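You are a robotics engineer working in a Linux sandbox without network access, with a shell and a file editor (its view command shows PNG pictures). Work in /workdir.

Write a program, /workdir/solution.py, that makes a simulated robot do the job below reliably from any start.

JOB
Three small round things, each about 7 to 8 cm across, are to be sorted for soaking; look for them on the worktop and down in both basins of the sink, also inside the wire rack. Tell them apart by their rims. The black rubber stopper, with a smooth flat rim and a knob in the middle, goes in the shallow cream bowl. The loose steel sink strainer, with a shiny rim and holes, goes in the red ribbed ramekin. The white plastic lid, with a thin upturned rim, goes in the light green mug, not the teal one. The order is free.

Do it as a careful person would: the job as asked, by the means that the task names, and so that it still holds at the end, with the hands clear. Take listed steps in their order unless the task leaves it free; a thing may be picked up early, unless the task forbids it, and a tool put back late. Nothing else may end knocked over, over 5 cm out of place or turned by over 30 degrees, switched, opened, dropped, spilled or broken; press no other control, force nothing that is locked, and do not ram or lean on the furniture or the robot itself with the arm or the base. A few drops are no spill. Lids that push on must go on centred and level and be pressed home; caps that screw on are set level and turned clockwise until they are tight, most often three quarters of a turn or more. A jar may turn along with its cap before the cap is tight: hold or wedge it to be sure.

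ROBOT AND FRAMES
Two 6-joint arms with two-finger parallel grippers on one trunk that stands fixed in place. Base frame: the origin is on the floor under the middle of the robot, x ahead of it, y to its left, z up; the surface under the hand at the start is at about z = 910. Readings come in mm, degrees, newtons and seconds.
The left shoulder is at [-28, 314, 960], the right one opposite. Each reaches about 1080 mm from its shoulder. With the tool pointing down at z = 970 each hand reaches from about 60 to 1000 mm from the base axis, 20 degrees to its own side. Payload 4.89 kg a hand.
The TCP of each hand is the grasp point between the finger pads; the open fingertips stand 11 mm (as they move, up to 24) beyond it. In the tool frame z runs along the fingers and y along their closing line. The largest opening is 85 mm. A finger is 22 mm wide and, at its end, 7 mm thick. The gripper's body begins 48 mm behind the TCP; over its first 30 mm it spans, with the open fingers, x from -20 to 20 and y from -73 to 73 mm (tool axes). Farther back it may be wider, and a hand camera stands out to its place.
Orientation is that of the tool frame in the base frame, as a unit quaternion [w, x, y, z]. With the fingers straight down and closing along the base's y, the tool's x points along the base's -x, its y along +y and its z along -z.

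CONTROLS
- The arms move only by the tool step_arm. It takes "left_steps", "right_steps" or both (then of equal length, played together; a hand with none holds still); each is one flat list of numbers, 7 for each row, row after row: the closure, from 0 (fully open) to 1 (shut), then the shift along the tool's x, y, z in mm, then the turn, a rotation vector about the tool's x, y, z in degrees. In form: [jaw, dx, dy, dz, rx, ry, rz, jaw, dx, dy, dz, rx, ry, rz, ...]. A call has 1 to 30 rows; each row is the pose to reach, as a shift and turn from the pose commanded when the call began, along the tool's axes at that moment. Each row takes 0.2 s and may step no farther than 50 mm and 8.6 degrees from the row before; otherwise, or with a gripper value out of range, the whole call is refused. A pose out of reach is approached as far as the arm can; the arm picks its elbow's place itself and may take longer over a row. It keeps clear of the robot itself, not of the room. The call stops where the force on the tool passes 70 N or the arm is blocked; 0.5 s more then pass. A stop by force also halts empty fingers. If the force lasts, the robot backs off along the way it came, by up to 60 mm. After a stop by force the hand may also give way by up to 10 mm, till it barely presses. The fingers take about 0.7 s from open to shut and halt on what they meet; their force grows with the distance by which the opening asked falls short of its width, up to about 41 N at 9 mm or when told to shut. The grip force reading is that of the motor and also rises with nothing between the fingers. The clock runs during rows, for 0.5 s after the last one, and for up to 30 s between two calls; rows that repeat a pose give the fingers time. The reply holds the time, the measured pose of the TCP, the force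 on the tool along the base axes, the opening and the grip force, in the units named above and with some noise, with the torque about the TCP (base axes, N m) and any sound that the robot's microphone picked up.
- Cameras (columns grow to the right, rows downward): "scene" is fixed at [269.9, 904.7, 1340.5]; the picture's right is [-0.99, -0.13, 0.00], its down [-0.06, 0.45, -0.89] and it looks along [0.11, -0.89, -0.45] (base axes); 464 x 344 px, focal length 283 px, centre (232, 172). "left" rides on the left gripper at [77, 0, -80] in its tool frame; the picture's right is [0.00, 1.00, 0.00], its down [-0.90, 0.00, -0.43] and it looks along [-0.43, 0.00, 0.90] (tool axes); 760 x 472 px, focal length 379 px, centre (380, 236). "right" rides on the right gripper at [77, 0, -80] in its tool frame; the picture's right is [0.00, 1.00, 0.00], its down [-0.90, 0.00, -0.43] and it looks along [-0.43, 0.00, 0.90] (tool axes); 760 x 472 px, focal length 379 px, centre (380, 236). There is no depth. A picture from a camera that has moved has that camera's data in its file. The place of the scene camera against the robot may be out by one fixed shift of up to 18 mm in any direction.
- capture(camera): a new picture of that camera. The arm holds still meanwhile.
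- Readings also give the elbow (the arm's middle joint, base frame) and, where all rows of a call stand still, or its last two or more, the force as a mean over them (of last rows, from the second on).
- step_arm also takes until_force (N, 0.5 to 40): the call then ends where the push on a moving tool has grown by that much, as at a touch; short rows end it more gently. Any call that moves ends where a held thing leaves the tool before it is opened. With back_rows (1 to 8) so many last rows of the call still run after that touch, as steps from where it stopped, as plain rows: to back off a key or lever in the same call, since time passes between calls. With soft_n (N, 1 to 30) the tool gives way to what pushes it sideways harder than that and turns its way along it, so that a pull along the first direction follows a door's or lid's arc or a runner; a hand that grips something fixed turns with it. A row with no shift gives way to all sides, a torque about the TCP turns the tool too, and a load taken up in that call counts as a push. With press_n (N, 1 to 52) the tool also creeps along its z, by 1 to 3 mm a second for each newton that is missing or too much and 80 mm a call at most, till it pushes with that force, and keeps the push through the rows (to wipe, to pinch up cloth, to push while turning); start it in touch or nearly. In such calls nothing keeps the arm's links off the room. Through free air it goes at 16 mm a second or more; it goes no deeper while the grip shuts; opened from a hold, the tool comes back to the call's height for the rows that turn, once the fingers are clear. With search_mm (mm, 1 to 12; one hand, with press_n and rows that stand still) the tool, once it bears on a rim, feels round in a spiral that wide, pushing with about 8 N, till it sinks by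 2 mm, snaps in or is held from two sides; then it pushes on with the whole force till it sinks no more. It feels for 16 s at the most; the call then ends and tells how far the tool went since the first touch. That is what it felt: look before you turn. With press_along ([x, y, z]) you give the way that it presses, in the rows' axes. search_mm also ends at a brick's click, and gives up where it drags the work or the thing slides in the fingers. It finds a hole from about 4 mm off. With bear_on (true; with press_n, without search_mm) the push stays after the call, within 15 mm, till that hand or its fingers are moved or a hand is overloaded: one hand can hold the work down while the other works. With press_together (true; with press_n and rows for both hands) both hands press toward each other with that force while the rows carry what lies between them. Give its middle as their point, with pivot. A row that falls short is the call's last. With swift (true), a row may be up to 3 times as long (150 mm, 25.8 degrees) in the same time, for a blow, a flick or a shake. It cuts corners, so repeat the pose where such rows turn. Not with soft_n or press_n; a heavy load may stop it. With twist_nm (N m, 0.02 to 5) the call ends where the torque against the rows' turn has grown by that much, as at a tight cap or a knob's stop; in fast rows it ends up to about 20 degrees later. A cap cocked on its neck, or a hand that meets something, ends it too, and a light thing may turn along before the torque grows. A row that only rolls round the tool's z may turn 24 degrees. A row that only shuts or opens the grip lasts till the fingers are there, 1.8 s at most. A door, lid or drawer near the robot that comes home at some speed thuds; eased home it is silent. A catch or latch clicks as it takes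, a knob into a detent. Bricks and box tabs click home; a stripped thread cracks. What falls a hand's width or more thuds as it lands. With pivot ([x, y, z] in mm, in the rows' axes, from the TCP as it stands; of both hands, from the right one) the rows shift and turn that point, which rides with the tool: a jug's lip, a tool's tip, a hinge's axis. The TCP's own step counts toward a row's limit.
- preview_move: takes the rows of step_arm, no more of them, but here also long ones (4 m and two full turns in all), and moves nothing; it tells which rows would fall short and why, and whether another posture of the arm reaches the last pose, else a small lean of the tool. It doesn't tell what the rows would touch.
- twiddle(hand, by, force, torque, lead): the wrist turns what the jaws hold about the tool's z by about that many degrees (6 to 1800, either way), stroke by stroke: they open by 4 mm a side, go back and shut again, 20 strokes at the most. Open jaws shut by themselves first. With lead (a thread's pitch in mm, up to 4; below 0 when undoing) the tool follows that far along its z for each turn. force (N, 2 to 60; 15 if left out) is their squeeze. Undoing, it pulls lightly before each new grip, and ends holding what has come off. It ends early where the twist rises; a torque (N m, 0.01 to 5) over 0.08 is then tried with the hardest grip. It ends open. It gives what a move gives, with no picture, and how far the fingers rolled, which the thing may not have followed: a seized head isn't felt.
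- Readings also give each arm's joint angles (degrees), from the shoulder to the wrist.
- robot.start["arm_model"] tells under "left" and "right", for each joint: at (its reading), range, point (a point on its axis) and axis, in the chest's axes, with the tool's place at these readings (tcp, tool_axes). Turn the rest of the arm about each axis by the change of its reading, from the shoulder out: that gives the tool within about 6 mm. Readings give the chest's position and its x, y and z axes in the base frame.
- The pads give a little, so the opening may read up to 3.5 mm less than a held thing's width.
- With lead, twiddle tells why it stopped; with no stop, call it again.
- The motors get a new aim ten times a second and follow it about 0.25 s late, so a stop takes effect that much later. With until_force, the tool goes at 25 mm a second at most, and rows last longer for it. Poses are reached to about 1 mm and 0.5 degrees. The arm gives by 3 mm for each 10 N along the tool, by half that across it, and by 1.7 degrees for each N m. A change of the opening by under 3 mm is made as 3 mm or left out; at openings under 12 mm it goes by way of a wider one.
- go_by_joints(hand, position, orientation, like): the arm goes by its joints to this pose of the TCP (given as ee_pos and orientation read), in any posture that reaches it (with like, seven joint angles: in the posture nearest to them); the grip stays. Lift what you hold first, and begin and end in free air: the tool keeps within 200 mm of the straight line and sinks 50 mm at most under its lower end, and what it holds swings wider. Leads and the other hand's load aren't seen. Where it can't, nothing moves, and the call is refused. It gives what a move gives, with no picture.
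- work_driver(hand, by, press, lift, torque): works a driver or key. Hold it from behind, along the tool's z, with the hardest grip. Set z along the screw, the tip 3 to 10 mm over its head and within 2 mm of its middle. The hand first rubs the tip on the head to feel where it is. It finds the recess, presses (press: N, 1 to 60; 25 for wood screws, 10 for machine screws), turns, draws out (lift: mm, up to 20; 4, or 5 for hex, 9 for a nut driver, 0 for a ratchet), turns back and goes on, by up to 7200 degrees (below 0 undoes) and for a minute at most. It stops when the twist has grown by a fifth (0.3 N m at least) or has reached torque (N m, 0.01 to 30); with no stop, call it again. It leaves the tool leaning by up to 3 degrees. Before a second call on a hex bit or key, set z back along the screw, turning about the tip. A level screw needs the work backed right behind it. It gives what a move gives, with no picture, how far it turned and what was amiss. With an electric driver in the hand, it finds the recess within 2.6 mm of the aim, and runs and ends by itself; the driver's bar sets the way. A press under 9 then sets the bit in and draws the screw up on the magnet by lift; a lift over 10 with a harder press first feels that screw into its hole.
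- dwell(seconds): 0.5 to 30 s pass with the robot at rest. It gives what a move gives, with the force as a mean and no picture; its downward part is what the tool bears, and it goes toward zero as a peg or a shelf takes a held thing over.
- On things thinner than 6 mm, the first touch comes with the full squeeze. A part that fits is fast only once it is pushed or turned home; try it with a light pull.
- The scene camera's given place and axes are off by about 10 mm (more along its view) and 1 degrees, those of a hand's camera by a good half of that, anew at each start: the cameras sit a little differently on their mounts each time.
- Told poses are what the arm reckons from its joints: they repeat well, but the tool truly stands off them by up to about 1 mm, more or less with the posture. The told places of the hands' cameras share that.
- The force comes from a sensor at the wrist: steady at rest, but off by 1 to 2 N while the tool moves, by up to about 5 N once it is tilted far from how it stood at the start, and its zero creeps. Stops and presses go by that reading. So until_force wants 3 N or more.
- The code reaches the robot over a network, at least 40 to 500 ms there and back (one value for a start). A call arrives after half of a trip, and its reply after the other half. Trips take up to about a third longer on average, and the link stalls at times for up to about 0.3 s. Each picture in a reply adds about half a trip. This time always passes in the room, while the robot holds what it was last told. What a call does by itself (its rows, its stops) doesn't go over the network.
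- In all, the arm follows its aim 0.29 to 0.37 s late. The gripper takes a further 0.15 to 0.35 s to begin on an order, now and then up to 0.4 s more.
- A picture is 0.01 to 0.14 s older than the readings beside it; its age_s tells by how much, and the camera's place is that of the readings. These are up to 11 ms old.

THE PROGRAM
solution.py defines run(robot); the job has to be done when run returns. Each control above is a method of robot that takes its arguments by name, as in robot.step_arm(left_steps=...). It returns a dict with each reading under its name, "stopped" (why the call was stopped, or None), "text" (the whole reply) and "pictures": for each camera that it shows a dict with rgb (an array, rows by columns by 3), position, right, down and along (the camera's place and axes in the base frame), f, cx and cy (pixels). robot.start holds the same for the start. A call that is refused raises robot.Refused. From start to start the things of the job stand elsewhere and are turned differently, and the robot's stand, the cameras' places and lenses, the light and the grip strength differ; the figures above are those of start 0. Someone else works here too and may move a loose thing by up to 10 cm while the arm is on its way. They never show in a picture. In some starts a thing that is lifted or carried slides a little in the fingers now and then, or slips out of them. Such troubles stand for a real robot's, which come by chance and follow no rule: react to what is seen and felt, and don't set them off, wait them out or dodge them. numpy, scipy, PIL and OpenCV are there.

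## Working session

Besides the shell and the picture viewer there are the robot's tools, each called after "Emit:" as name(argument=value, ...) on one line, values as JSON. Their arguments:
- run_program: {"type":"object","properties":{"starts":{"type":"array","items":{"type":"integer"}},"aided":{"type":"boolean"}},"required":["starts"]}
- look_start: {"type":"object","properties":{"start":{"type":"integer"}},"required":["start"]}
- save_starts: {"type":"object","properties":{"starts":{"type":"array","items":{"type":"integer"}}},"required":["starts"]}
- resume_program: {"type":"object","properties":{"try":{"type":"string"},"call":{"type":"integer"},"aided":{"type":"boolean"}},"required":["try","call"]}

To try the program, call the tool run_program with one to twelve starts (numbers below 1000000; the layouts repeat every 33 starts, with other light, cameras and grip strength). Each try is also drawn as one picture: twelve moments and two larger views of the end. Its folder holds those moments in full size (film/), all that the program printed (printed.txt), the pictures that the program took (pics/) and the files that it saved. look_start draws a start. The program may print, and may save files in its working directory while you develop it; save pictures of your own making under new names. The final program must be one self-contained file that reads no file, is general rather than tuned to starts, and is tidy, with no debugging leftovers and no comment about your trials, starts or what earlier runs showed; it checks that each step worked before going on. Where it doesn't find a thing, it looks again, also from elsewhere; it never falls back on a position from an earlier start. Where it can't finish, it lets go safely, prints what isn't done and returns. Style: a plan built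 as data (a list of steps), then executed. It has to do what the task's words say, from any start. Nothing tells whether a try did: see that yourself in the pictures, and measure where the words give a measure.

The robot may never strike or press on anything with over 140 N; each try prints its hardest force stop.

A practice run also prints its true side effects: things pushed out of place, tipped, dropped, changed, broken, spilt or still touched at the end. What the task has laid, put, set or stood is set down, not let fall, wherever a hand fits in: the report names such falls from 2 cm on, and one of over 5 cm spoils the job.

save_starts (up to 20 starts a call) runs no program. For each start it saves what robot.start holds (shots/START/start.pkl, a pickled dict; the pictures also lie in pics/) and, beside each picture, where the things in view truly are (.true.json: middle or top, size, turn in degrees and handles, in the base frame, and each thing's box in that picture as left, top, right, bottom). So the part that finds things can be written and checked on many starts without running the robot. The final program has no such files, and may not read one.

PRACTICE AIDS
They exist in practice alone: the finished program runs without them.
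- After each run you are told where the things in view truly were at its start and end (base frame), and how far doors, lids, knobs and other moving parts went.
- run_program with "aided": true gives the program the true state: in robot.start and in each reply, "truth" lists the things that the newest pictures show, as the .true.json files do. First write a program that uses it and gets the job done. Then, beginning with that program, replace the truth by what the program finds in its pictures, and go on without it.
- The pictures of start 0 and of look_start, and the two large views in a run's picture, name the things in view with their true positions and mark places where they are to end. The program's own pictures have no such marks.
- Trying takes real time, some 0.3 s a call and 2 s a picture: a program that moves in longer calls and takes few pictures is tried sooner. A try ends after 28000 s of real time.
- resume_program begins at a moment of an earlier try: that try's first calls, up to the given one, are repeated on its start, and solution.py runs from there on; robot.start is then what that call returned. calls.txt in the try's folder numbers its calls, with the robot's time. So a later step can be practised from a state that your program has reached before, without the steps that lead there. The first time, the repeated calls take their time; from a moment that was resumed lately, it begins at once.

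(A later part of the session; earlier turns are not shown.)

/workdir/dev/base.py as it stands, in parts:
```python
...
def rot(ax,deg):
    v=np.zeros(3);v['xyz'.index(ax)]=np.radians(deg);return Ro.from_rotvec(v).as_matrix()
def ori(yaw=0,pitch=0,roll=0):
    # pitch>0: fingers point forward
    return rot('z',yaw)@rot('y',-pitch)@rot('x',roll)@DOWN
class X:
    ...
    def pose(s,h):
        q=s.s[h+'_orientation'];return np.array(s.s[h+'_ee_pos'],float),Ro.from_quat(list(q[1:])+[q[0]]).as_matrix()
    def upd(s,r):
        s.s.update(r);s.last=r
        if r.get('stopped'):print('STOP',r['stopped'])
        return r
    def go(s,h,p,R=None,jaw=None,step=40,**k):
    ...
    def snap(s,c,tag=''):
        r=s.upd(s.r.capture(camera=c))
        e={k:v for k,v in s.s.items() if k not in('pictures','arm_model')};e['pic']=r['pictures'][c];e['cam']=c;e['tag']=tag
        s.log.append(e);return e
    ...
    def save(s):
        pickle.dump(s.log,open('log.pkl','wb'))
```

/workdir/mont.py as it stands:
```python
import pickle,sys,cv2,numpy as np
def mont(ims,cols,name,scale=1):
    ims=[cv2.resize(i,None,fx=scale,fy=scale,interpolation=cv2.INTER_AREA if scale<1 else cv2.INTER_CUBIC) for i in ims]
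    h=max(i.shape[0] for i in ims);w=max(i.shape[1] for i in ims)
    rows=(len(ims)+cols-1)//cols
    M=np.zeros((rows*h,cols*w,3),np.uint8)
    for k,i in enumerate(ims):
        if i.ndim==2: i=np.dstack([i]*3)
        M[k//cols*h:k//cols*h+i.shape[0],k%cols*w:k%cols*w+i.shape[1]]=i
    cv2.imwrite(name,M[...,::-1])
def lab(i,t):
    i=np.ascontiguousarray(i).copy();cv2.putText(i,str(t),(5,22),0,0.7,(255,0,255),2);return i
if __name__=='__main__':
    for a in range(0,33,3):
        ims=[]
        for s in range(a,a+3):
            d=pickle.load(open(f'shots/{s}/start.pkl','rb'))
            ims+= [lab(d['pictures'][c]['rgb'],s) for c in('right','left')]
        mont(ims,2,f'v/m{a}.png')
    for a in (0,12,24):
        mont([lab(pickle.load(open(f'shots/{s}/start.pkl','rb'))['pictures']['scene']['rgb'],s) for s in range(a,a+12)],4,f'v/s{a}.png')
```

View /workdir/v/a.png

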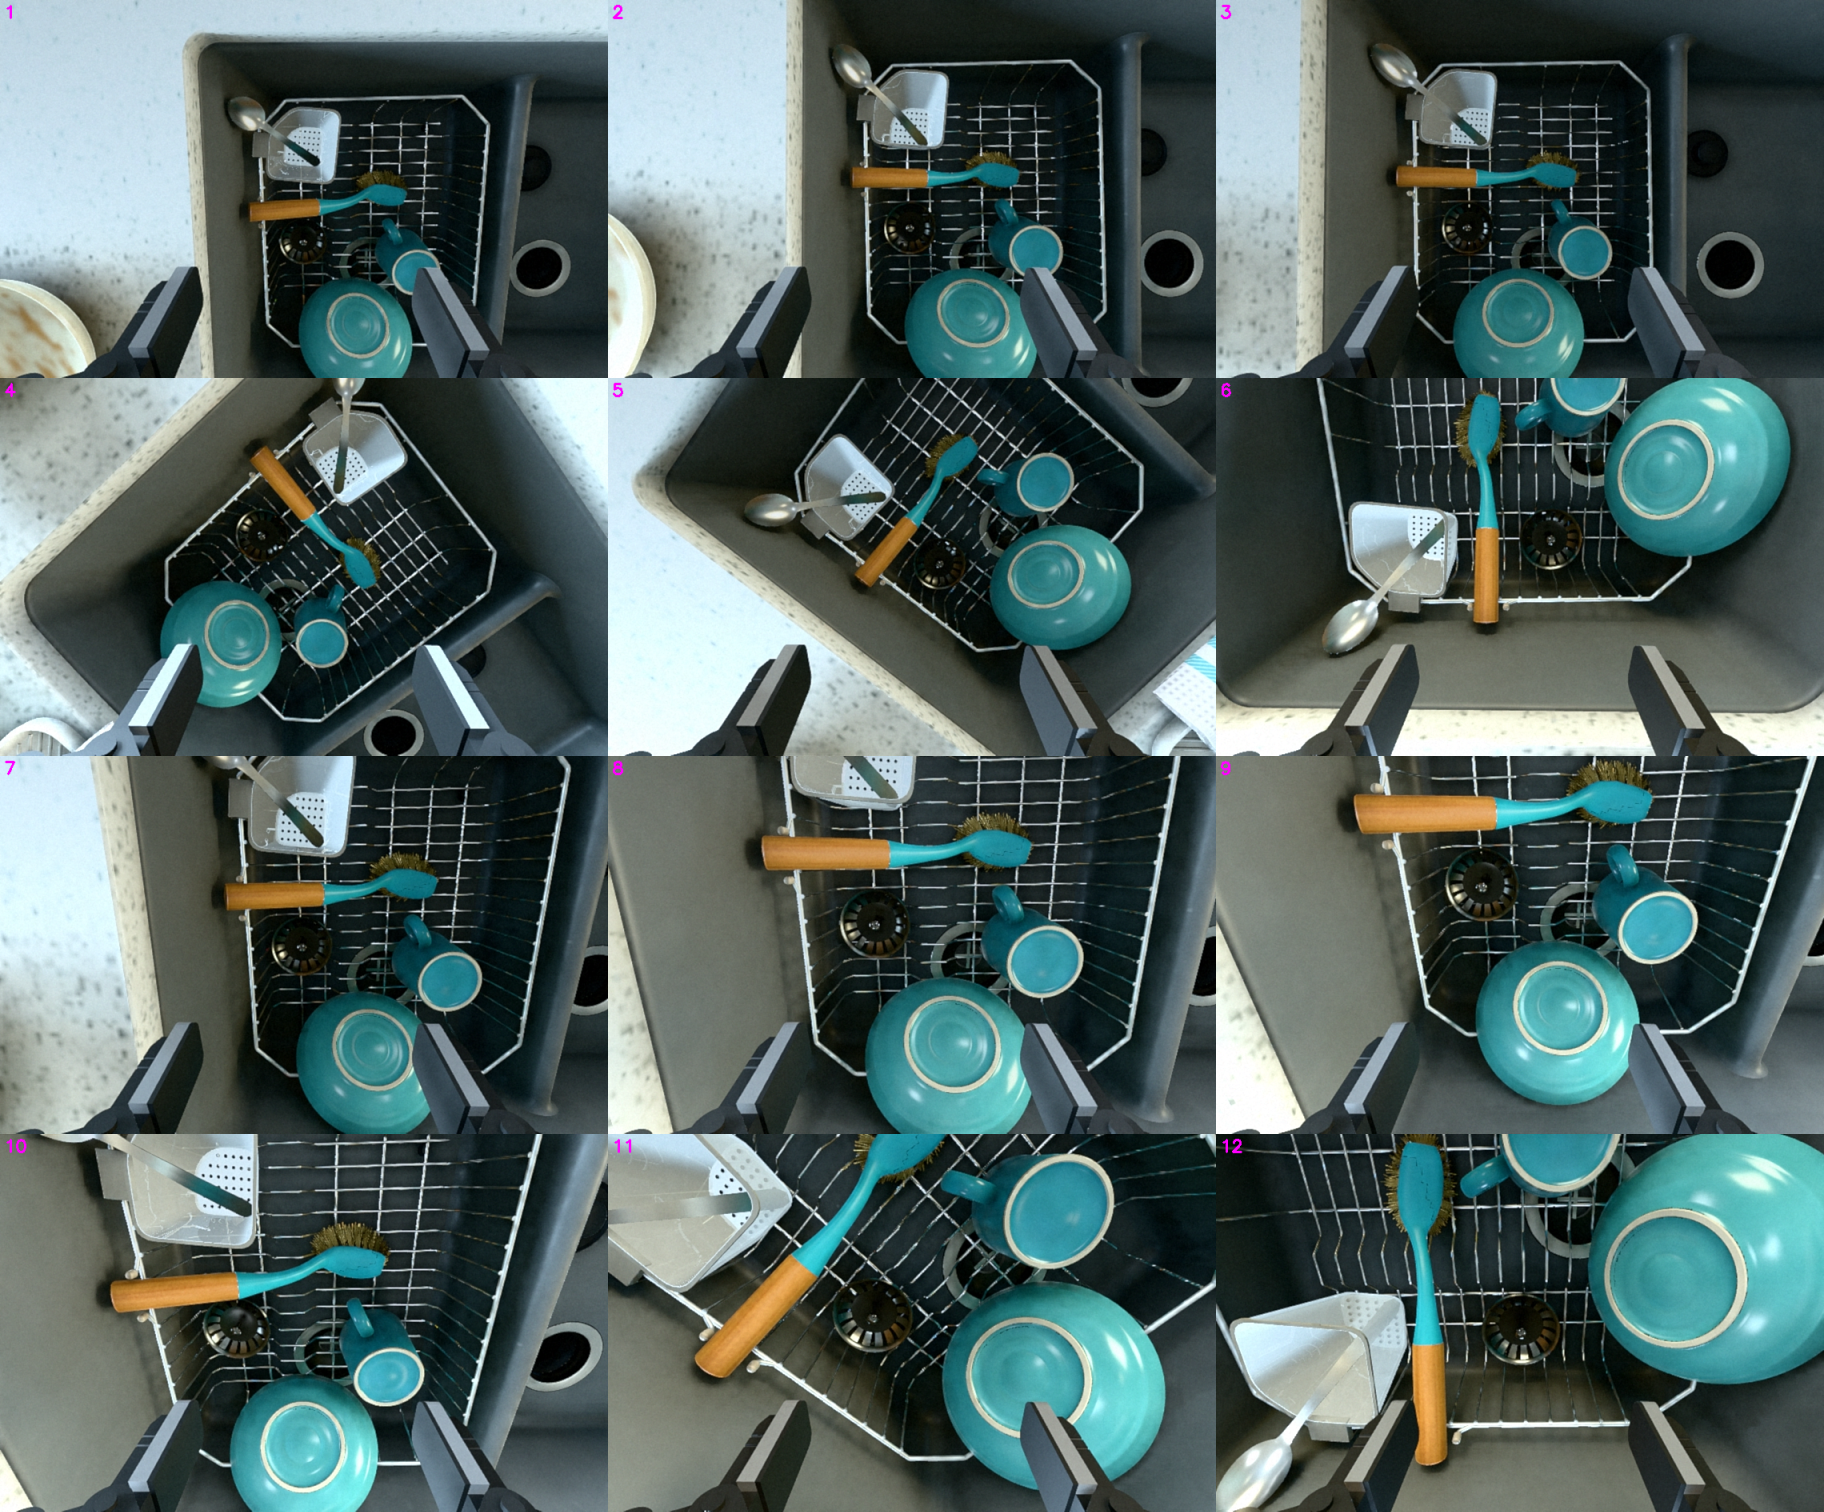

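View /workdir/v/b.png

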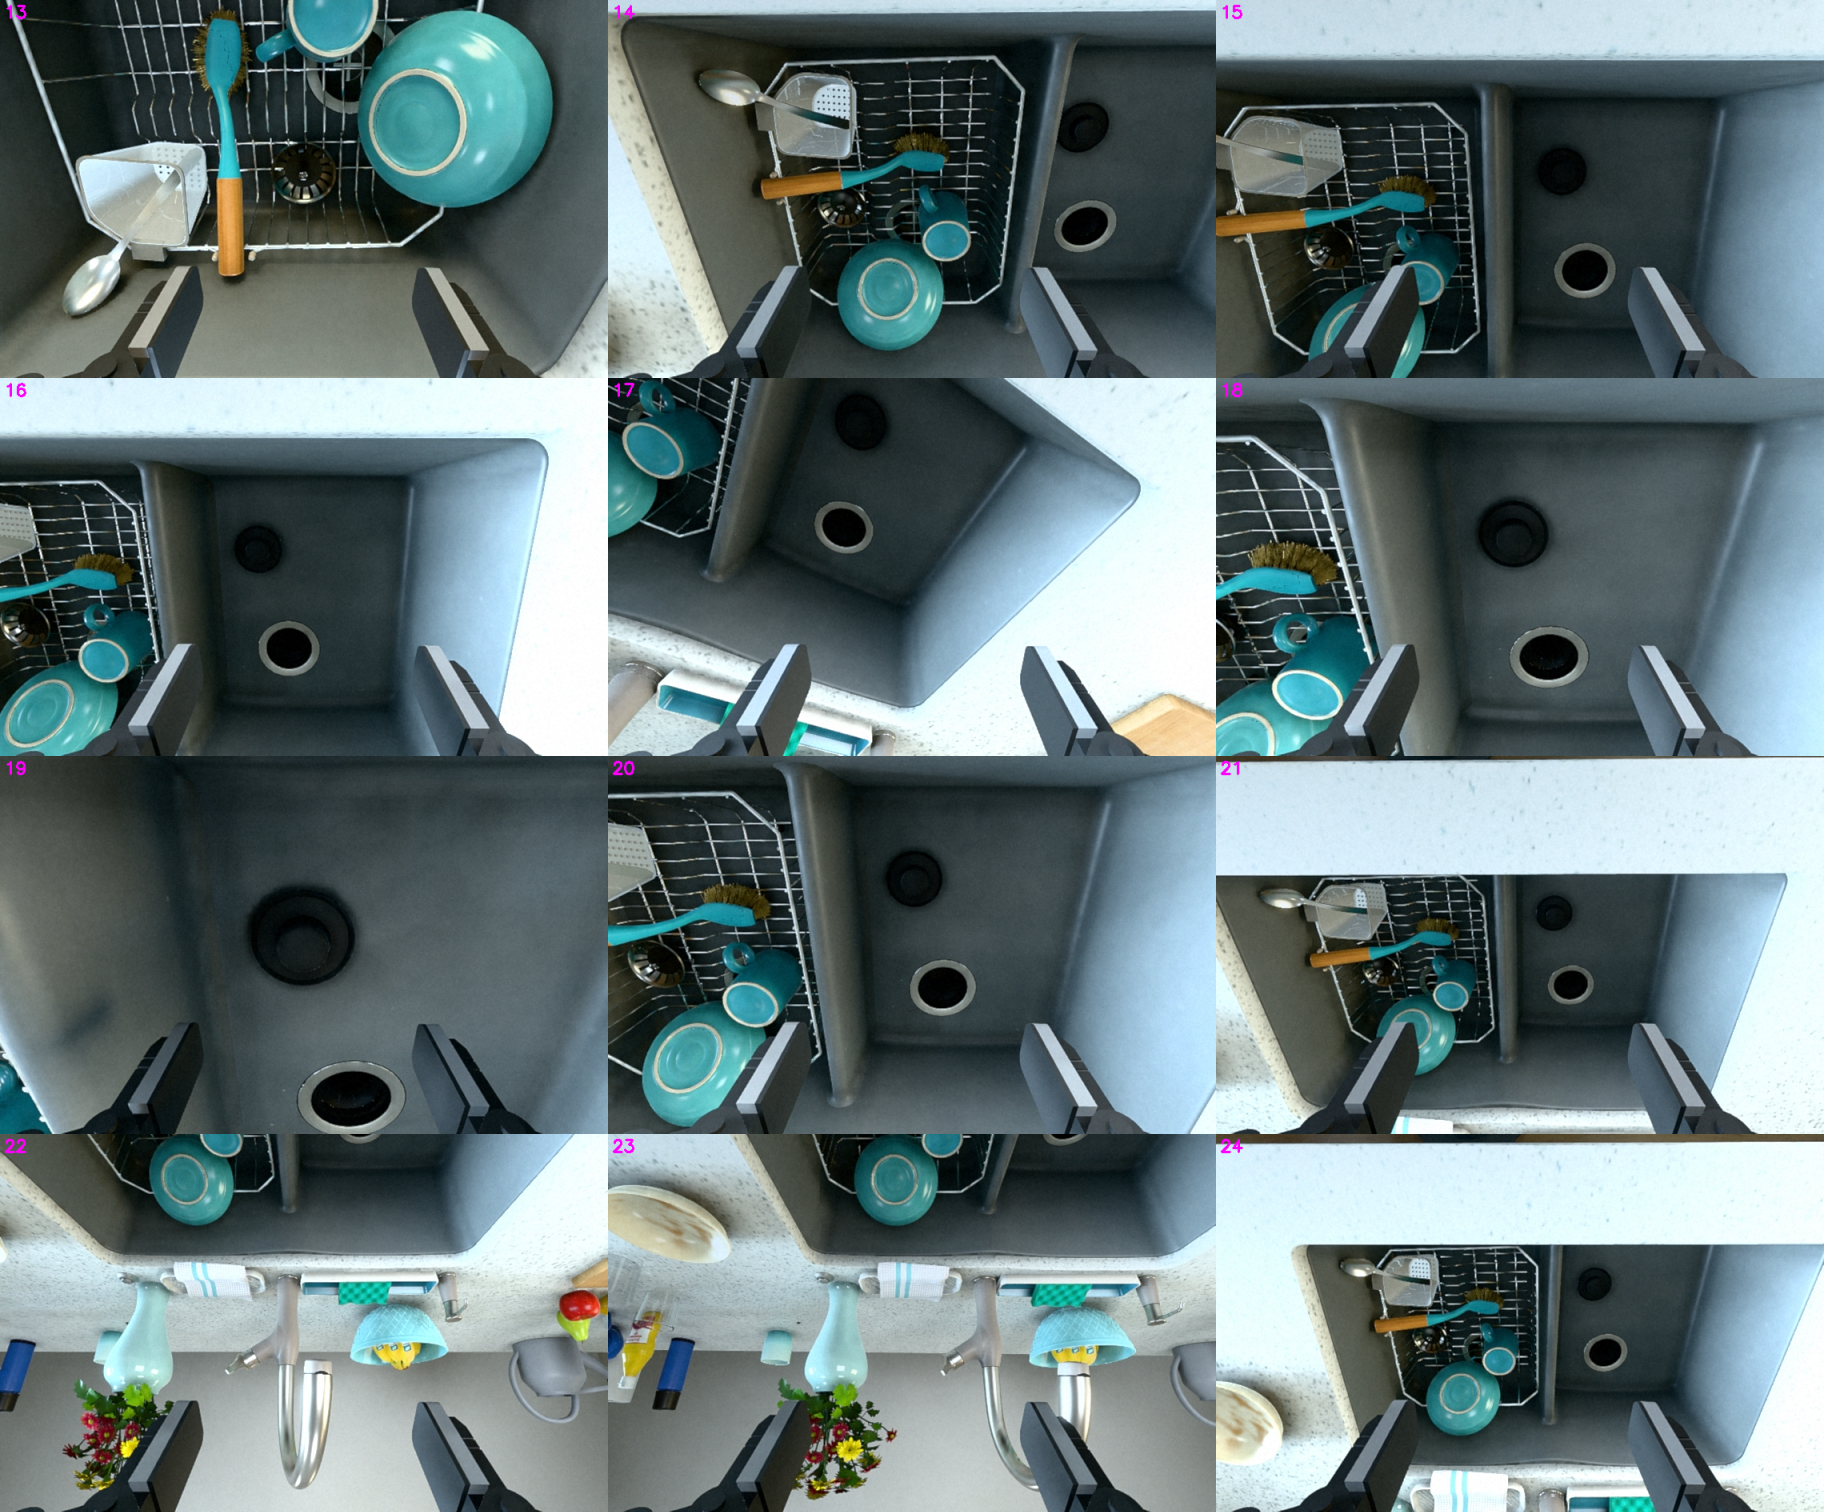

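View /workdir/v/c.png

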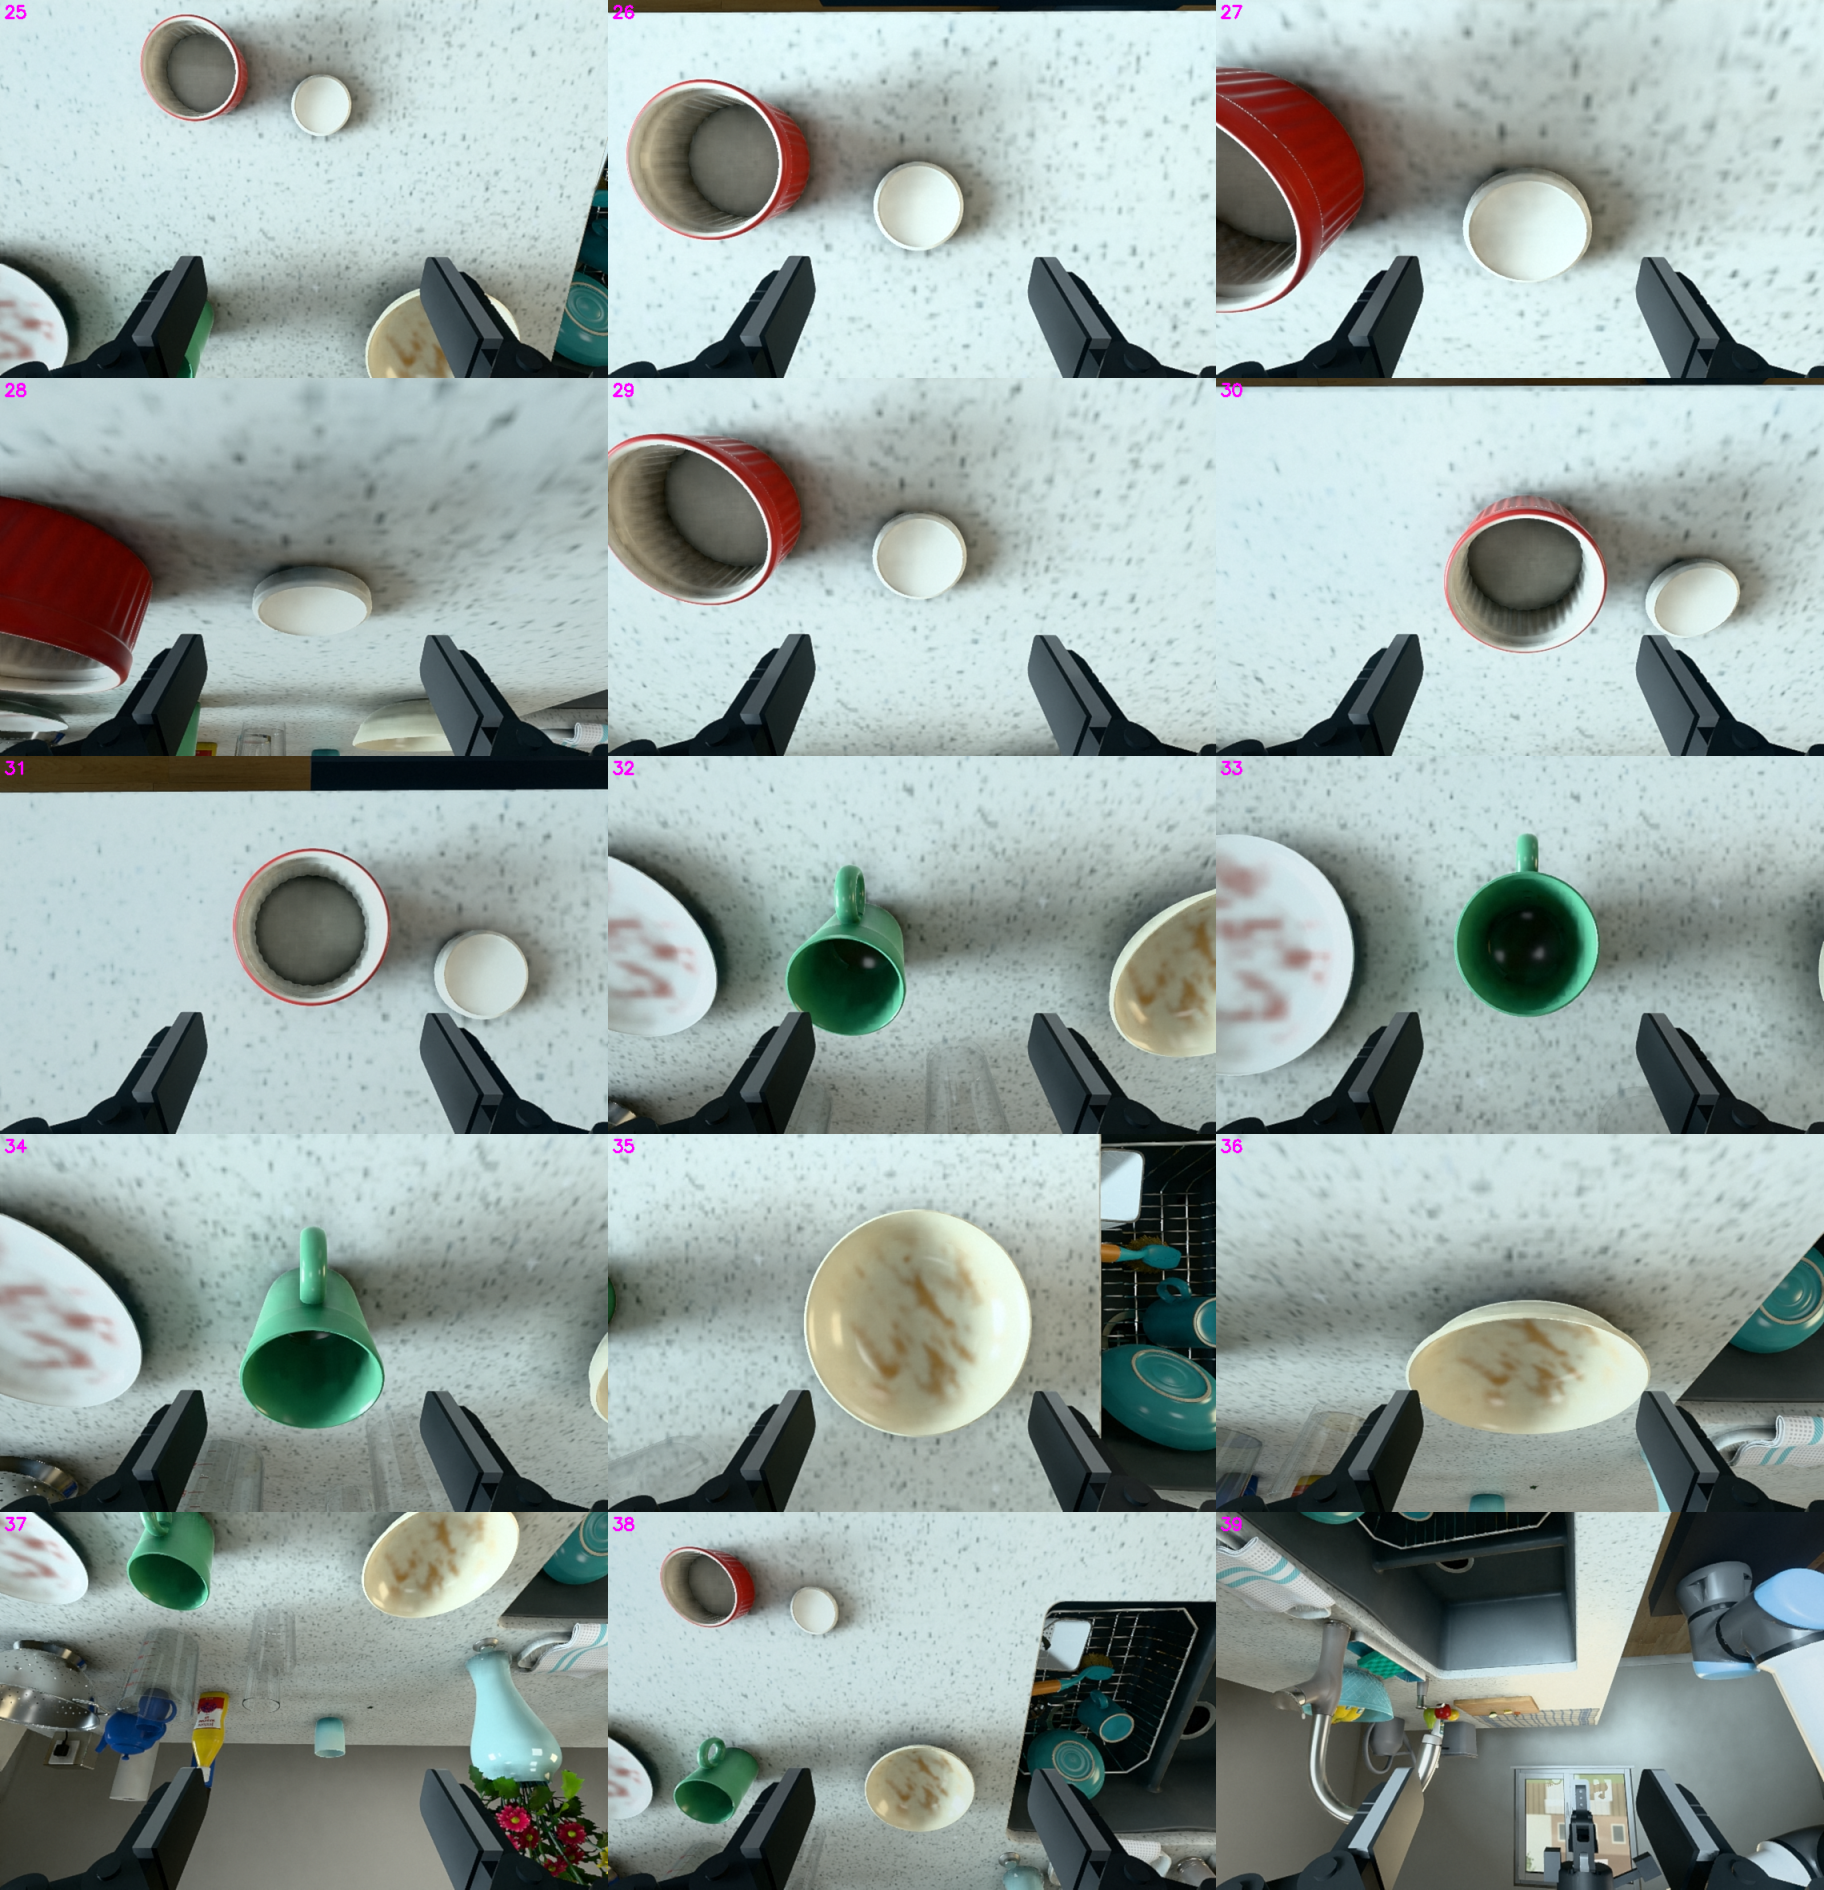

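```bash
cd /workdir; cat > ba.py <<'E'
import pickle,cv2,numpy as np,itertools
from scipy.spatial.transform import Rotation as Ro
from scipy.optimize import least_squares
def tool(e):
    h=e['cam'];q=e[h+'_orientation'];return np.array(e[h+'_ee_pos']),Ro.from_quat(list(q[1:])+[q[0]]).as_matrix()
def cam(e,x=np.zeros(10)):
    p=e['pic'];R=np.array([p['right'],p['down'],p['along']]).T
    u,_,vt=np.linalg.svd(R);R=u@vt
    return p['position']+R@x[:3],R@Ro.from_rotvec(x[3:6]*np.pi/180).as_matrix()
def rays(e,uv,x):
    c,R=cam(e,x);p=e['pic'];f=p['f']+x[6]
    n=(np.atleast_2d(uv)-[p['cx']-.5+x[8],p['cy']-.5+x[9]])/f;n=n*(1+x[7]*(n**2).sum(1,keepdims=True))
    d=np.c_[n,np.ones(len(n))]@R.T
    return c,d/np.linalg.norm(d,axis=1,keepdims=True)
def pairs(L):
    sift=cv2.SIFT_create(3000,contrastThreshold=0.015);F=[]
    for e in L:
        m=np.full((472,760),255,np.uint8);m[310:,100:280]=0;m[310:,500:700]=0;m[400:]=0
        k,d=sift.detectAndCompute(cv2.cvtColor(e['pic']['rgb'],cv2.COLOR_RGB2GRAY),m);F.append((np.array([a.pt for a in k])-0.25,d))
    P=[]
    for i,j in itertools.combinations(range(len(L)),2):
        M=[a for a,b in cv2.BFMatcher().knnMatch(F[i][1],F[j][1],k=2) if a.distance<0.7*b.distance]
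        if len(M)<12:continue
        a=F[i][0][[m.queryIdx for m in M]];b=F[j][0][[m.trainIdx for m in M]]
        ok=abs(epi(L[i],L[j],a,b,np.zeros(10)))<15
        if ok.sum()>=10 and np.linalg.norm(L[i]['pic']['position']-L[j]['pic']['position'])>30:P.append((i,j,a[ok][:150],b[ok][:150]))
    return P
def epi(e1,e2,a,b,x):
    c1,d1=rays(e1,a,x);c2,d2=rays(e2,b,x);t=c2-c1;t/=np.linalg.norm(t)
    n1=np.cross(t,d1);n2=np.cross(t,d2)
    return 379*(n1*d2).sum(1)/np.sqrt((n1**2).sum(1)+(n2**2).sum(1)+1e-9)
def calib(L,n=10):
    P=pairs(L);x=np.zeros(n)
    f=lambda x:np.concatenate([epi(L[i],L[j],a,b,np.r_[x,np.zeros(10-n)]) for i,j,a,b in P])
    for s in(3,1,.4):x=least_squares(f,x,loss='cauchy',f_scale=s).x
    r=f(x);print(len(P),len(r),'med',np.median(abs(r)),np.round(x,3));return np.r_[x,np.zeros(10-n)],P
def tri(obs):
    A=np.zeros((3,3));b=np.zeros(3)
    for c,d in obs:M=np.eye(3)-np.outer(d,d);A+=M;b+=M@c
    p=np.linalg.solve(A,b);return p,max(np.linalg.norm(np.cross(p-c,d)) for c,d in obs)
if __name__=='__main__':
    L=pickle.load(open('runs/004_start0/log.pkl','rb'));X={}
    for h in('left','right'):
        l=[e for e in L if e['cam']==h]
        for n in(10,8,6):x,P=calib(l,n);X[h,n]=x
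        z=[tri([(rays(l[i],u,x)[0],rays(l[i],u,x)[1][0]),(rays(l[j],v,x)[0],rays(l[j],v,x)[1][0])])[0][2] for i,j,a,b in P for u,v in zip(a[:30],b[:30])]
        z=np.array(z);print(np.percentile(z[abs(z-910)<6],[25,50,75]))
    pickle.dump(X,open('cal0.pkl','wb'))
E
time python3 ba.py
```

```text
166 4881 med 0.839539367481125 [-0.128 -6.237 -5.335  0.854 -0.562 -0.231 -0.614 -0.    -0.23   0.064]
166 4881 med 0.83254757668414 [-0.102 -6.243 -5.356  0.861 -0.534 -0.229 -0.577  0.   ]
166 4881 med 0.842294298718695 [ 0.06  -6.185 -5.932  0.863 -0.56  -0.229]
[908.52819926 909.26236753 909.98928004]
51 4866 med 0.13540399360136546 [-2.995e+00 -2.798e+00 -3.845e+00  3.770e-01 -6.270e-01 -1.140e-01
  1.170e-01  1.000e-03  4.200e-02 -3.840e-01]
51 4866 med 0.13781903378667662 [-3.415e+00 -2.713e+00 -3.925e+00  3.320e-01 -6.290e-01 -1.160e-01
  1.490e-01  1.000e-03]
51 4866 med 0.14034220723332766 [-3.772 -2.729 -3.921  0.331 -0.63  -0.117]
[909.95843343 910.25796735 910.58140338]
real	2m18.533s
user	3m31.302s
sys	0m3.817s
```

```bash
cd /workdir; cat > geo.py <<'E'
from ba import *
from mont import mont,lab
L=pickle.load(open('runs/004_start0/log.pkl','rb'));X=pickle.load(open('cal0.pkl','rb'))
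def C(e,X=X):
    c,R=cam(e,X[e['cam'],6]);return c,R
def proj(e,P):
    c,R=C(e);q=(np.asarray(P,float)-c)@R;return q[...,:2]/q[...,2:]*379+[379.5,235.5]
def ortho(e,cx,cy,z,w,h,s):
    # rows along +x, columns along +y
    a,b=np.meshgrid(cy+(np.arange(int(w*s))+.5)/s-w/2,cx+(np.arange(int(h*s))+.5)/s-h/2)
    uv=proj(e,np.dstack([b,a,np.full_like(a,z)])).astype(np.float32)
    return cv2.remap(e['pic']['rgb'],uv[...,0],uv[...,1],cv2.INTER_CUBIC)
def crop(e,P,r,s=400,g=1):
    u,v=proj(e,P);M=np.array([[s/2/r,0,s/2-u*s/2/r],[0,s/2/r,s/2-v*s/2/r]])
    i=cv2.warpAffine(e['pic']['rgb'],M,(s,s),flags=cv2.INTER_CUBIC);return (255*(i/255.)**g).astype(np.uint8)
E
cat > m4.py <<'E'
from geo import *
I=[lab(crop(L[i],[637,-27,671],60,g=.6),i) for i in(9,10,11,12)]+[lab(crop(L[i],[637,-27,671],45,g=.6),i) for i in(15,20)]+[lab(crop(L[i],[512,368,650],r,g=.5),i) for i,r in((19,80),(18,60))]+[lab(crop(L[i],[383,-438,915],r,g=2),i) for i,r in((26,80),(27,100),(28,100),(31,80))]
mont(I,4,'v/a.png')
E
python3 m4.py
```

```text
(no output)
```

View /workdir/v/a.png

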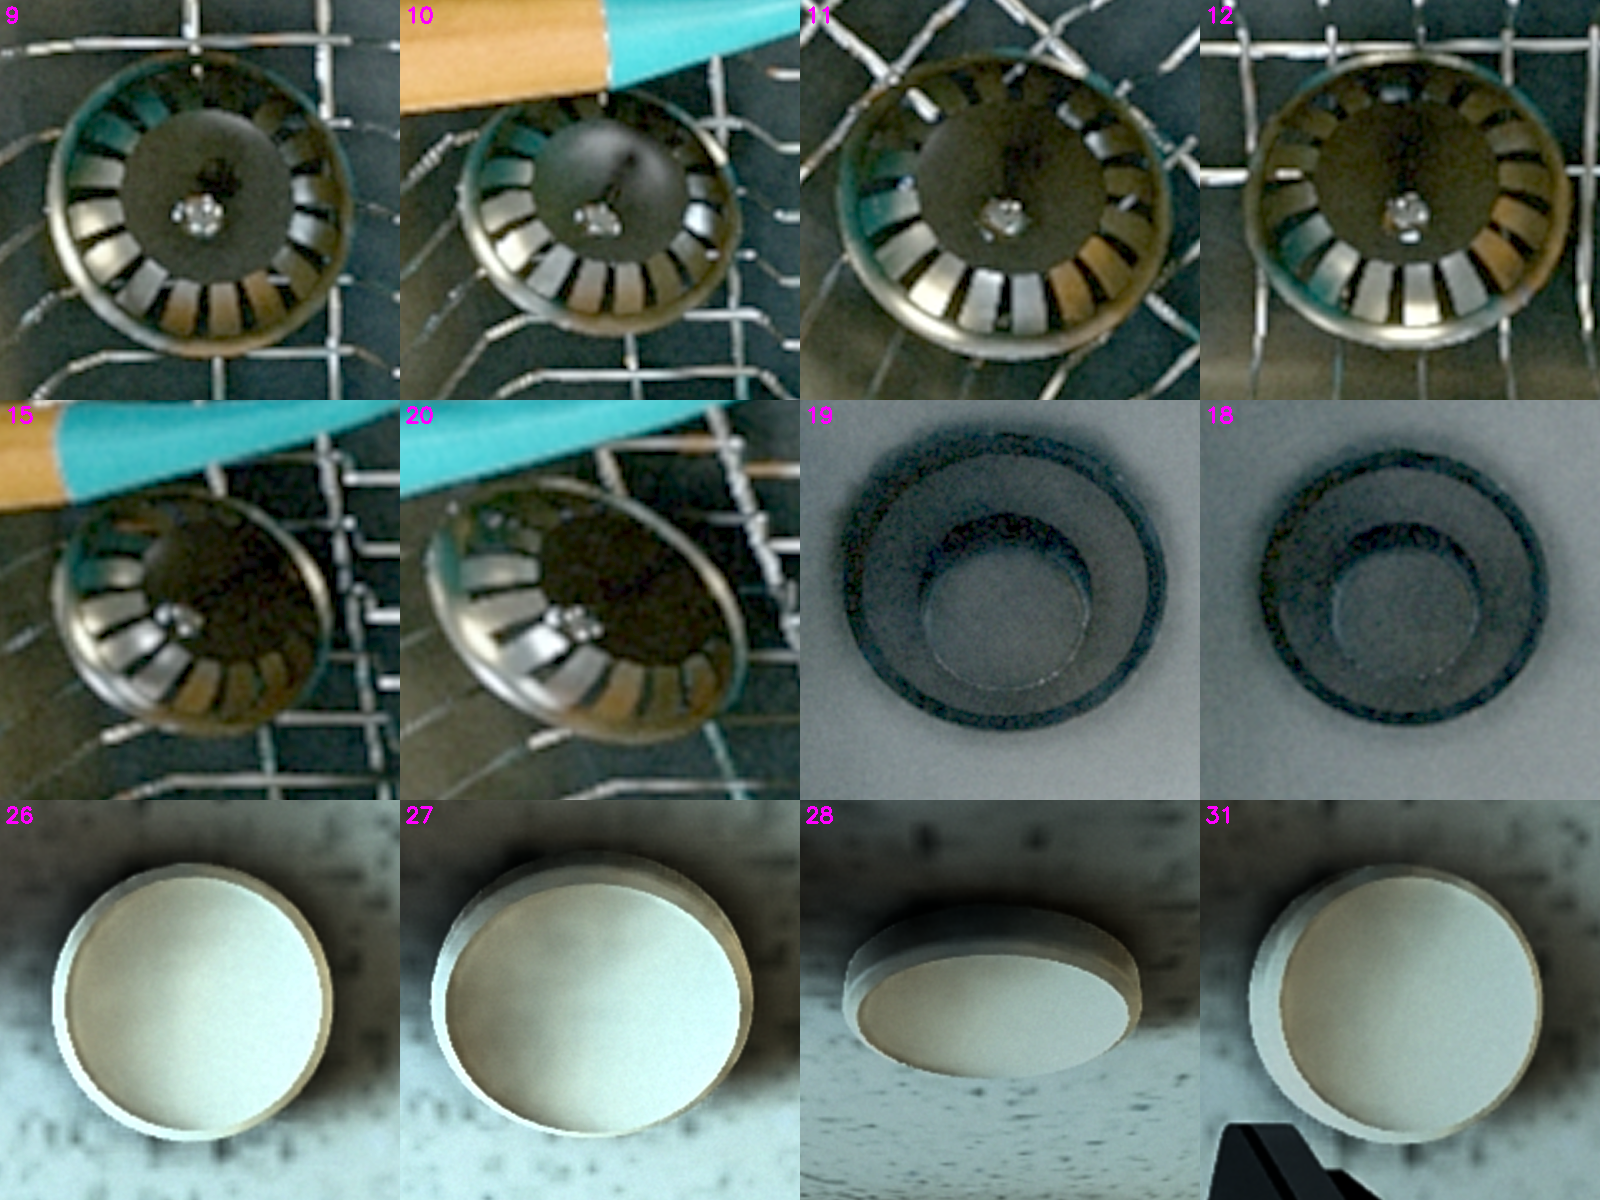

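```bash
cd /workdir; cat > ba2.py <<'E'
from ba import *
L=pickle.load(open('runs/004_start0/log.pkl','rb'));X=pickle.load(open('cal0.pkl','rb'))
l=[e for e in L if e['cam']=='left'];x=X['left',6]
P=pairs(l);Q=[]
for i,j,a,b in P:
    ok=(np.linalg.norm(a-b,axis=1)>3)&(abs(epi(l[i],l[j],a,b,x))<2)
    if ok.sum()>=8 and ok.mean()>.5:Q.append((i,j,a[ok],b[ok]))
f=lambda x:np.concatenate([epi(l[i],l[j],a,b,np.r_[x,np.zeros(4)]) for i,j,a,b in Q])
x=least_squares(f,x[:6],loss='cauchy',f_scale=.3).x;print(x,len(f(x)),np.median(abs(f(x))))
x=np.r_[x,0,0,0,0]
z=np.array([tri([(rays(l[i],u,x)[0],rays(l[i],u,x)[1][0]),(rays(l[j],v,x)[0],rays(l[j],v,x)[1][0])])[0][2] for i,j,a,b in Q for u,v in zip(a,b)]);print(np.percentile(z[abs(z-910)<6],[25,50,75]))
X['left',6]=x;pickle.dump(X,open('cal0.pkl','wb'))
E
python3 ba2.py
cat > m5.py <<'E'
from geo import *
def grid(i,cx,cy,w,h,s,st=50):
    i=i.copy()
    for y in range(int(cy-w/2)//st*st,int(cy+w/2)+1,st):
        u=int((y-cy+w/2)*s);cv2.line(i,(u,0),(u,i.shape[0]),(255,255,0),1);cv2.putText(i,str(y),(u+2,12),0,.45,(255,0,255),1)
    for x in range(int(cx-h/2)//st*st,int(cx+h/2)+1,st):
        v=int((x-cx+h/2)*s);cv2.line(i,(0,v),(i.shape[1],v),(255,255,0),1);cv2.putText(i,str(x),(2,v-2),0,.45,(255,0,255),1)
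    return i
if __name__=='__main__':
    I=[]
    for k in(2,6,14,5):
        i=L[k]['pic']['rgb'];i=cv2.resize(i,None,fx=1.25,fy=1.25,interpolation=cv2.INTER_CUBIC)
        for u in range(0,760,50):
            for v in range(0,472,50):cv2.drawMarker(i,(int(u*1.25),int(v*1.25)),(255,0,255),0,7)
        I.append(lab(i,k))
    mont(I,2,'v/a.png')
E
python3 m5.py
```

```text
[ 4.71806187e-03 -6.35310833e+00 -5.89448821e+00  8.38490139e-01
 -5.58864791e-01 -2.31602120e-01] 2691 0.31543652356959956
[908.36132449 909.24921329 909.91875493]
```

```bash
cd /workdir; cat > m6.py <<'E'
from m5 import *
from scipy import ndimage as ni
xs=np.arange(400,840,3.);ys=np.arange(-120,260,3.);zs=np.arange(650,900,3.)
P=np.stack(np.meshgrid(xs,ys,zs,indexing='ij'),-1).astype(np.float32)
fm=np.zeros((472,760),np.uint8)
cv2.fillPoly(fm,[np.array([[210,328],[258,328],[258,385],[215,472],[60,472],[130,430],[165,370]]),np.array([[512,328],[550,328],[600,375],[630,430],[700,472],[560,472],[512,385]])],1)
bad=np.zeros(P.shape[:3],int);seen=bad.copy()
for k in list(range(0,17))+[20,21,24]:
    e=L[k];hsv=cv2.cvtColor(cv2.GaussianBlur(e['pic']['rgb'],(0,0),1),cv2.COLOR_RGB2HSV)
    m=((hsv[...,0]>75)&(hsv[...,0]<102)&(hsv[...,1]>100)&(hsv[...,2]>30))|((hsv[...,0]>8)&(hsv[...,0]<28)&(hsv[...,1]>130)&(hsv[...,2]>50))|(hsv[...,2]>110)
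    m=ni.binary_closing(m,iterations=1)
    uv=np.round(proj(e,P)).astype(int);ok=(uv[...,0]>=2)&(uv[...,0]<758)&(uv[...,1]>=2)&(uv[...,1]<470)
    u=np.clip(uv[...,0],0,759);v=np.clip(uv[...,1],0,471);ok&=fm[v,u]==0
    bad+=ok&~m[v,u];seen+=ok
occ=(bad<=1)&(seen>=8)
H=np.where(occ,zs,640).max(2);np.save('H.npy',H)
i=cv2.applyColorMap(((H-640)/260*255).astype(np.uint8),cv2.COLORMAP_TURBO)[...,::-1];i=cv2.resize(i,None,fx=6,fy=6,interpolation=0)
i=grid(i,400-1.5+len(xs)*1.5,-121.5+len(ys)*1.5,len(ys)*3,len(xs)*3,2)
for a in range(2,len(xs),6):
    for b in range(2,len(ys),6):
        if H[a,b]>660:cv2.putText(i,str(int(H[a,b])),(b*6-8,a*6+6),0,.38,(255,255,255),1)
o=[]
for z in(770,):
    A=np.median([ortho(L[k],620,70,z,380,440,2) for k in(1,2,3,4,5,7,14)],0).astype(np.uint8);o.append(grid(A,620,70,380,440,2))
mont([i]+o,2,'v/a.png')
for k1,k2 in((2,14),(3,5),(2,15),(1,4)):
    r=[]
    for z in range(640,900,4):
        a,b=[cv2.cvtColor(ortho(L[k],620,70,z,380,440,1),cv2.COLOR_RGB2GRAY).astype(np.float32) for k in(k1,k2)]
        a,b=[np.clip(t-cv2.GaussianBlur(t,(0,0),3),0,30) for t in(a,b)];r.append((a*b).mean())
    r=np.array(r);print([(640+4*j,round(r[j],1)) for j in range(1,len(r)-1) if r[j]>max(r[j-1],r[j+1]) and r[j]>np.median(r)*1.15])
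E
python3 m6.py
```

```text
[(656, np.float32(30.9)), (676, np.float32(17.9)), (708, np.float32(21.5)), (752, np.float32(34.7))]
[(652, np.float32(41.2)), (752, np.float32(33.8))]
[(652, np.float32(28.1)), (672, np.float32(16.8)), (716, np.float32(18.7)), (752, np.float32(30.8))]
[(656, np.float32(36.6)), (752, np.float32(46.1))]
```

View /workdir/v/a.png

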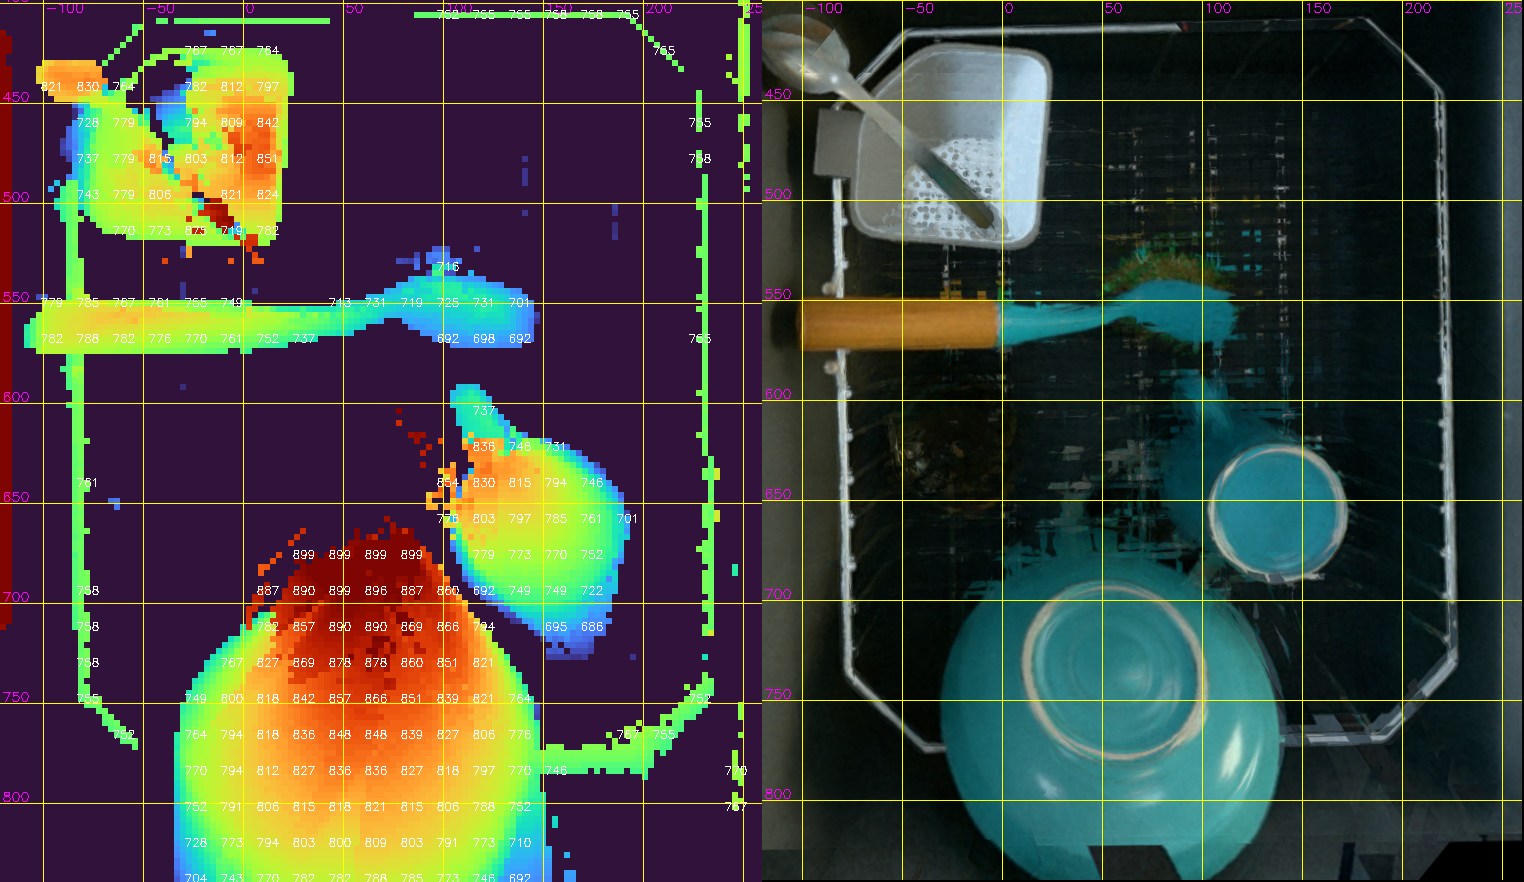

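```bash
cd /workdir; cat > m7.py <<'E'
from m5 import *
I=[grid(ortho(L[33],641,-609,1000,120,120,4),641,-609,120,120,4,10),grid(ortho(L[33],641,-609,920,120,120,4),641,-609,120,120,4,10),grid(ortho(L[31],352,-557,956,120,120,4),352,-557,120,120,4,10)]
I+=[grid(ortho(L[31],352,-557,916,120,120,4),352,-557,120,120,4,10),grid(ortho(L[12],637,-27,678,120,120,4),637,-27,120,120,4,10),grid(ortho(L[9],637,-27,678,120,120,4),637,-27,120,120,4,10)]
I=[(255*(i/255.)**.7).astype(np.uint8) for i in I]
mont(I,3,'v/a.png')
E
python3 m7.py
cat > dev/e2.py <<'E'
def run(robot):
    x=X(robot)
    def st(h,t):print(t,x.s[h+'_ee_pos'],'gap',x.s[h+'_finger_gap'],'F',x.s[h+'_wrist_force'],x.s[h+'_finger_force'],x.last.get('stopped'))
    def jaw(h,j):
        x.jaw[h]=j;x.upd(robot.step_arm(**{h+'_steps':[j,0,0,0,0,0,0]*4}));st(h,'jaw %.2f'%j)
    def tr(n):
        x.upd(robot.capture(camera='scene'));print([t for t in x.last['truth'] if n in t['name']])
    try:
        # gripper portraits
        x.go('right',[450,-230,1150],ori(90,55))
        for yaw in(0,90):
            x.go('left',[450,20,1130],ori(yaw,0))
            for j in(0,.7,1):
                jaw('left',j);x.snap('right')
        x.go('left',[450,20,1130],ori(-90,0));x.snap('right')
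        x.go('left',[450,100,1150],ori(0,0))
        x.go('right',[383,-438,1000],ori(0,0),1)
        for p in([440,-438],[383,-438],[383,-412]):
            x.go('right',p+[950]);x.go('right',p+[925],until_force=4,step=2);st('right','touch');x.go('right',p+[950])
        x.go('right',[383,-438,980],ori(90,0),0.05);x.go('right',[383,-438,931]);jaw('right',.45);x.snap('right')
        x.go('right',[383,-438,1060]);x.snap('right');x.go('right',[641,-609,1060]);x.go('right',[641,-609,1030]);x.go('right',[641,-609,960],until_force=4,step=5);st('right','mug');x.snap('right')
        jaw('right',.2);x.go('right',[641,-609,1080]);x.snap('right');tr('lid')
        x.go('right',[450,-600,1150],ori(0,0))
        # strainer
        x.go('left',[637,-27,1000],ori(-90,0),.78)
        R=rot('y',6)@ori(-90,0)
        for d in(160,100,50):
            x.go('left',np.array([637,-27,692])-R[:,2]*d,R,until_force=6,step=10);st('left','down');x.snap('left')
        x.go('left',np.array([637,-27,680]),R,until_force=4,step=4);st('left','down');x.snap('left')
        p,_=x.pose('left');x.go('left',p+[0,0,3]);jaw('left',1);x.snap('left')
        x.go('left',p-R[:,2]*150,step=15);st('left','up');x.snap('left');tr('strainer')
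        x.go('left',[560,0,1050],ori(-30,0));x.snap('left')
        x.go('left',[450,-100,1080],ori(0,0));x.go('right',[450,-290,1130],ori(90,60));x.snap('right');x.go('right',[450,-290,1080],ori(90,65));x.snap('right')
        x.go('right',[450,-600,1150],ori(0,0))
        x.go('left',[450,-220,980],ori(0,0));x.go('left',[450,-220,900],until_force=4,step=5);st('left','set');jaw('left',.7);x.go('left',[450,-220,1000]);x.snap('left');tr('strainer')
        x.go('left',[450,100,1150],ori(0,0))
        x.go('right',[450,-220,1010],ori(0,0),.75);x.snap('right');x.go('right',[450,-220,970]);x.snap('right');x.go('right',[450,-220,920],until_force=4,step=4);st('right','bottom')
        p,_=x.pose('right');x.go('right',p+[0,0,4]);jaw('right',1);x.go('right',p+[0,0,100]);x.snap('right')
        x.go('right',[352,-557,1030]);x.snap('right');x.go('right',[352,-557,930],until_force=4,step=4);st('right','ramekin');x.snap('right');jaw('right',.78);x.go('right',[352,-557,1030]);x.snap('right');tr('strainer')
    finally:
        x.save()
E
cat dev/base.py dev/e2.py > solution.py
```

```text
(no output)
```

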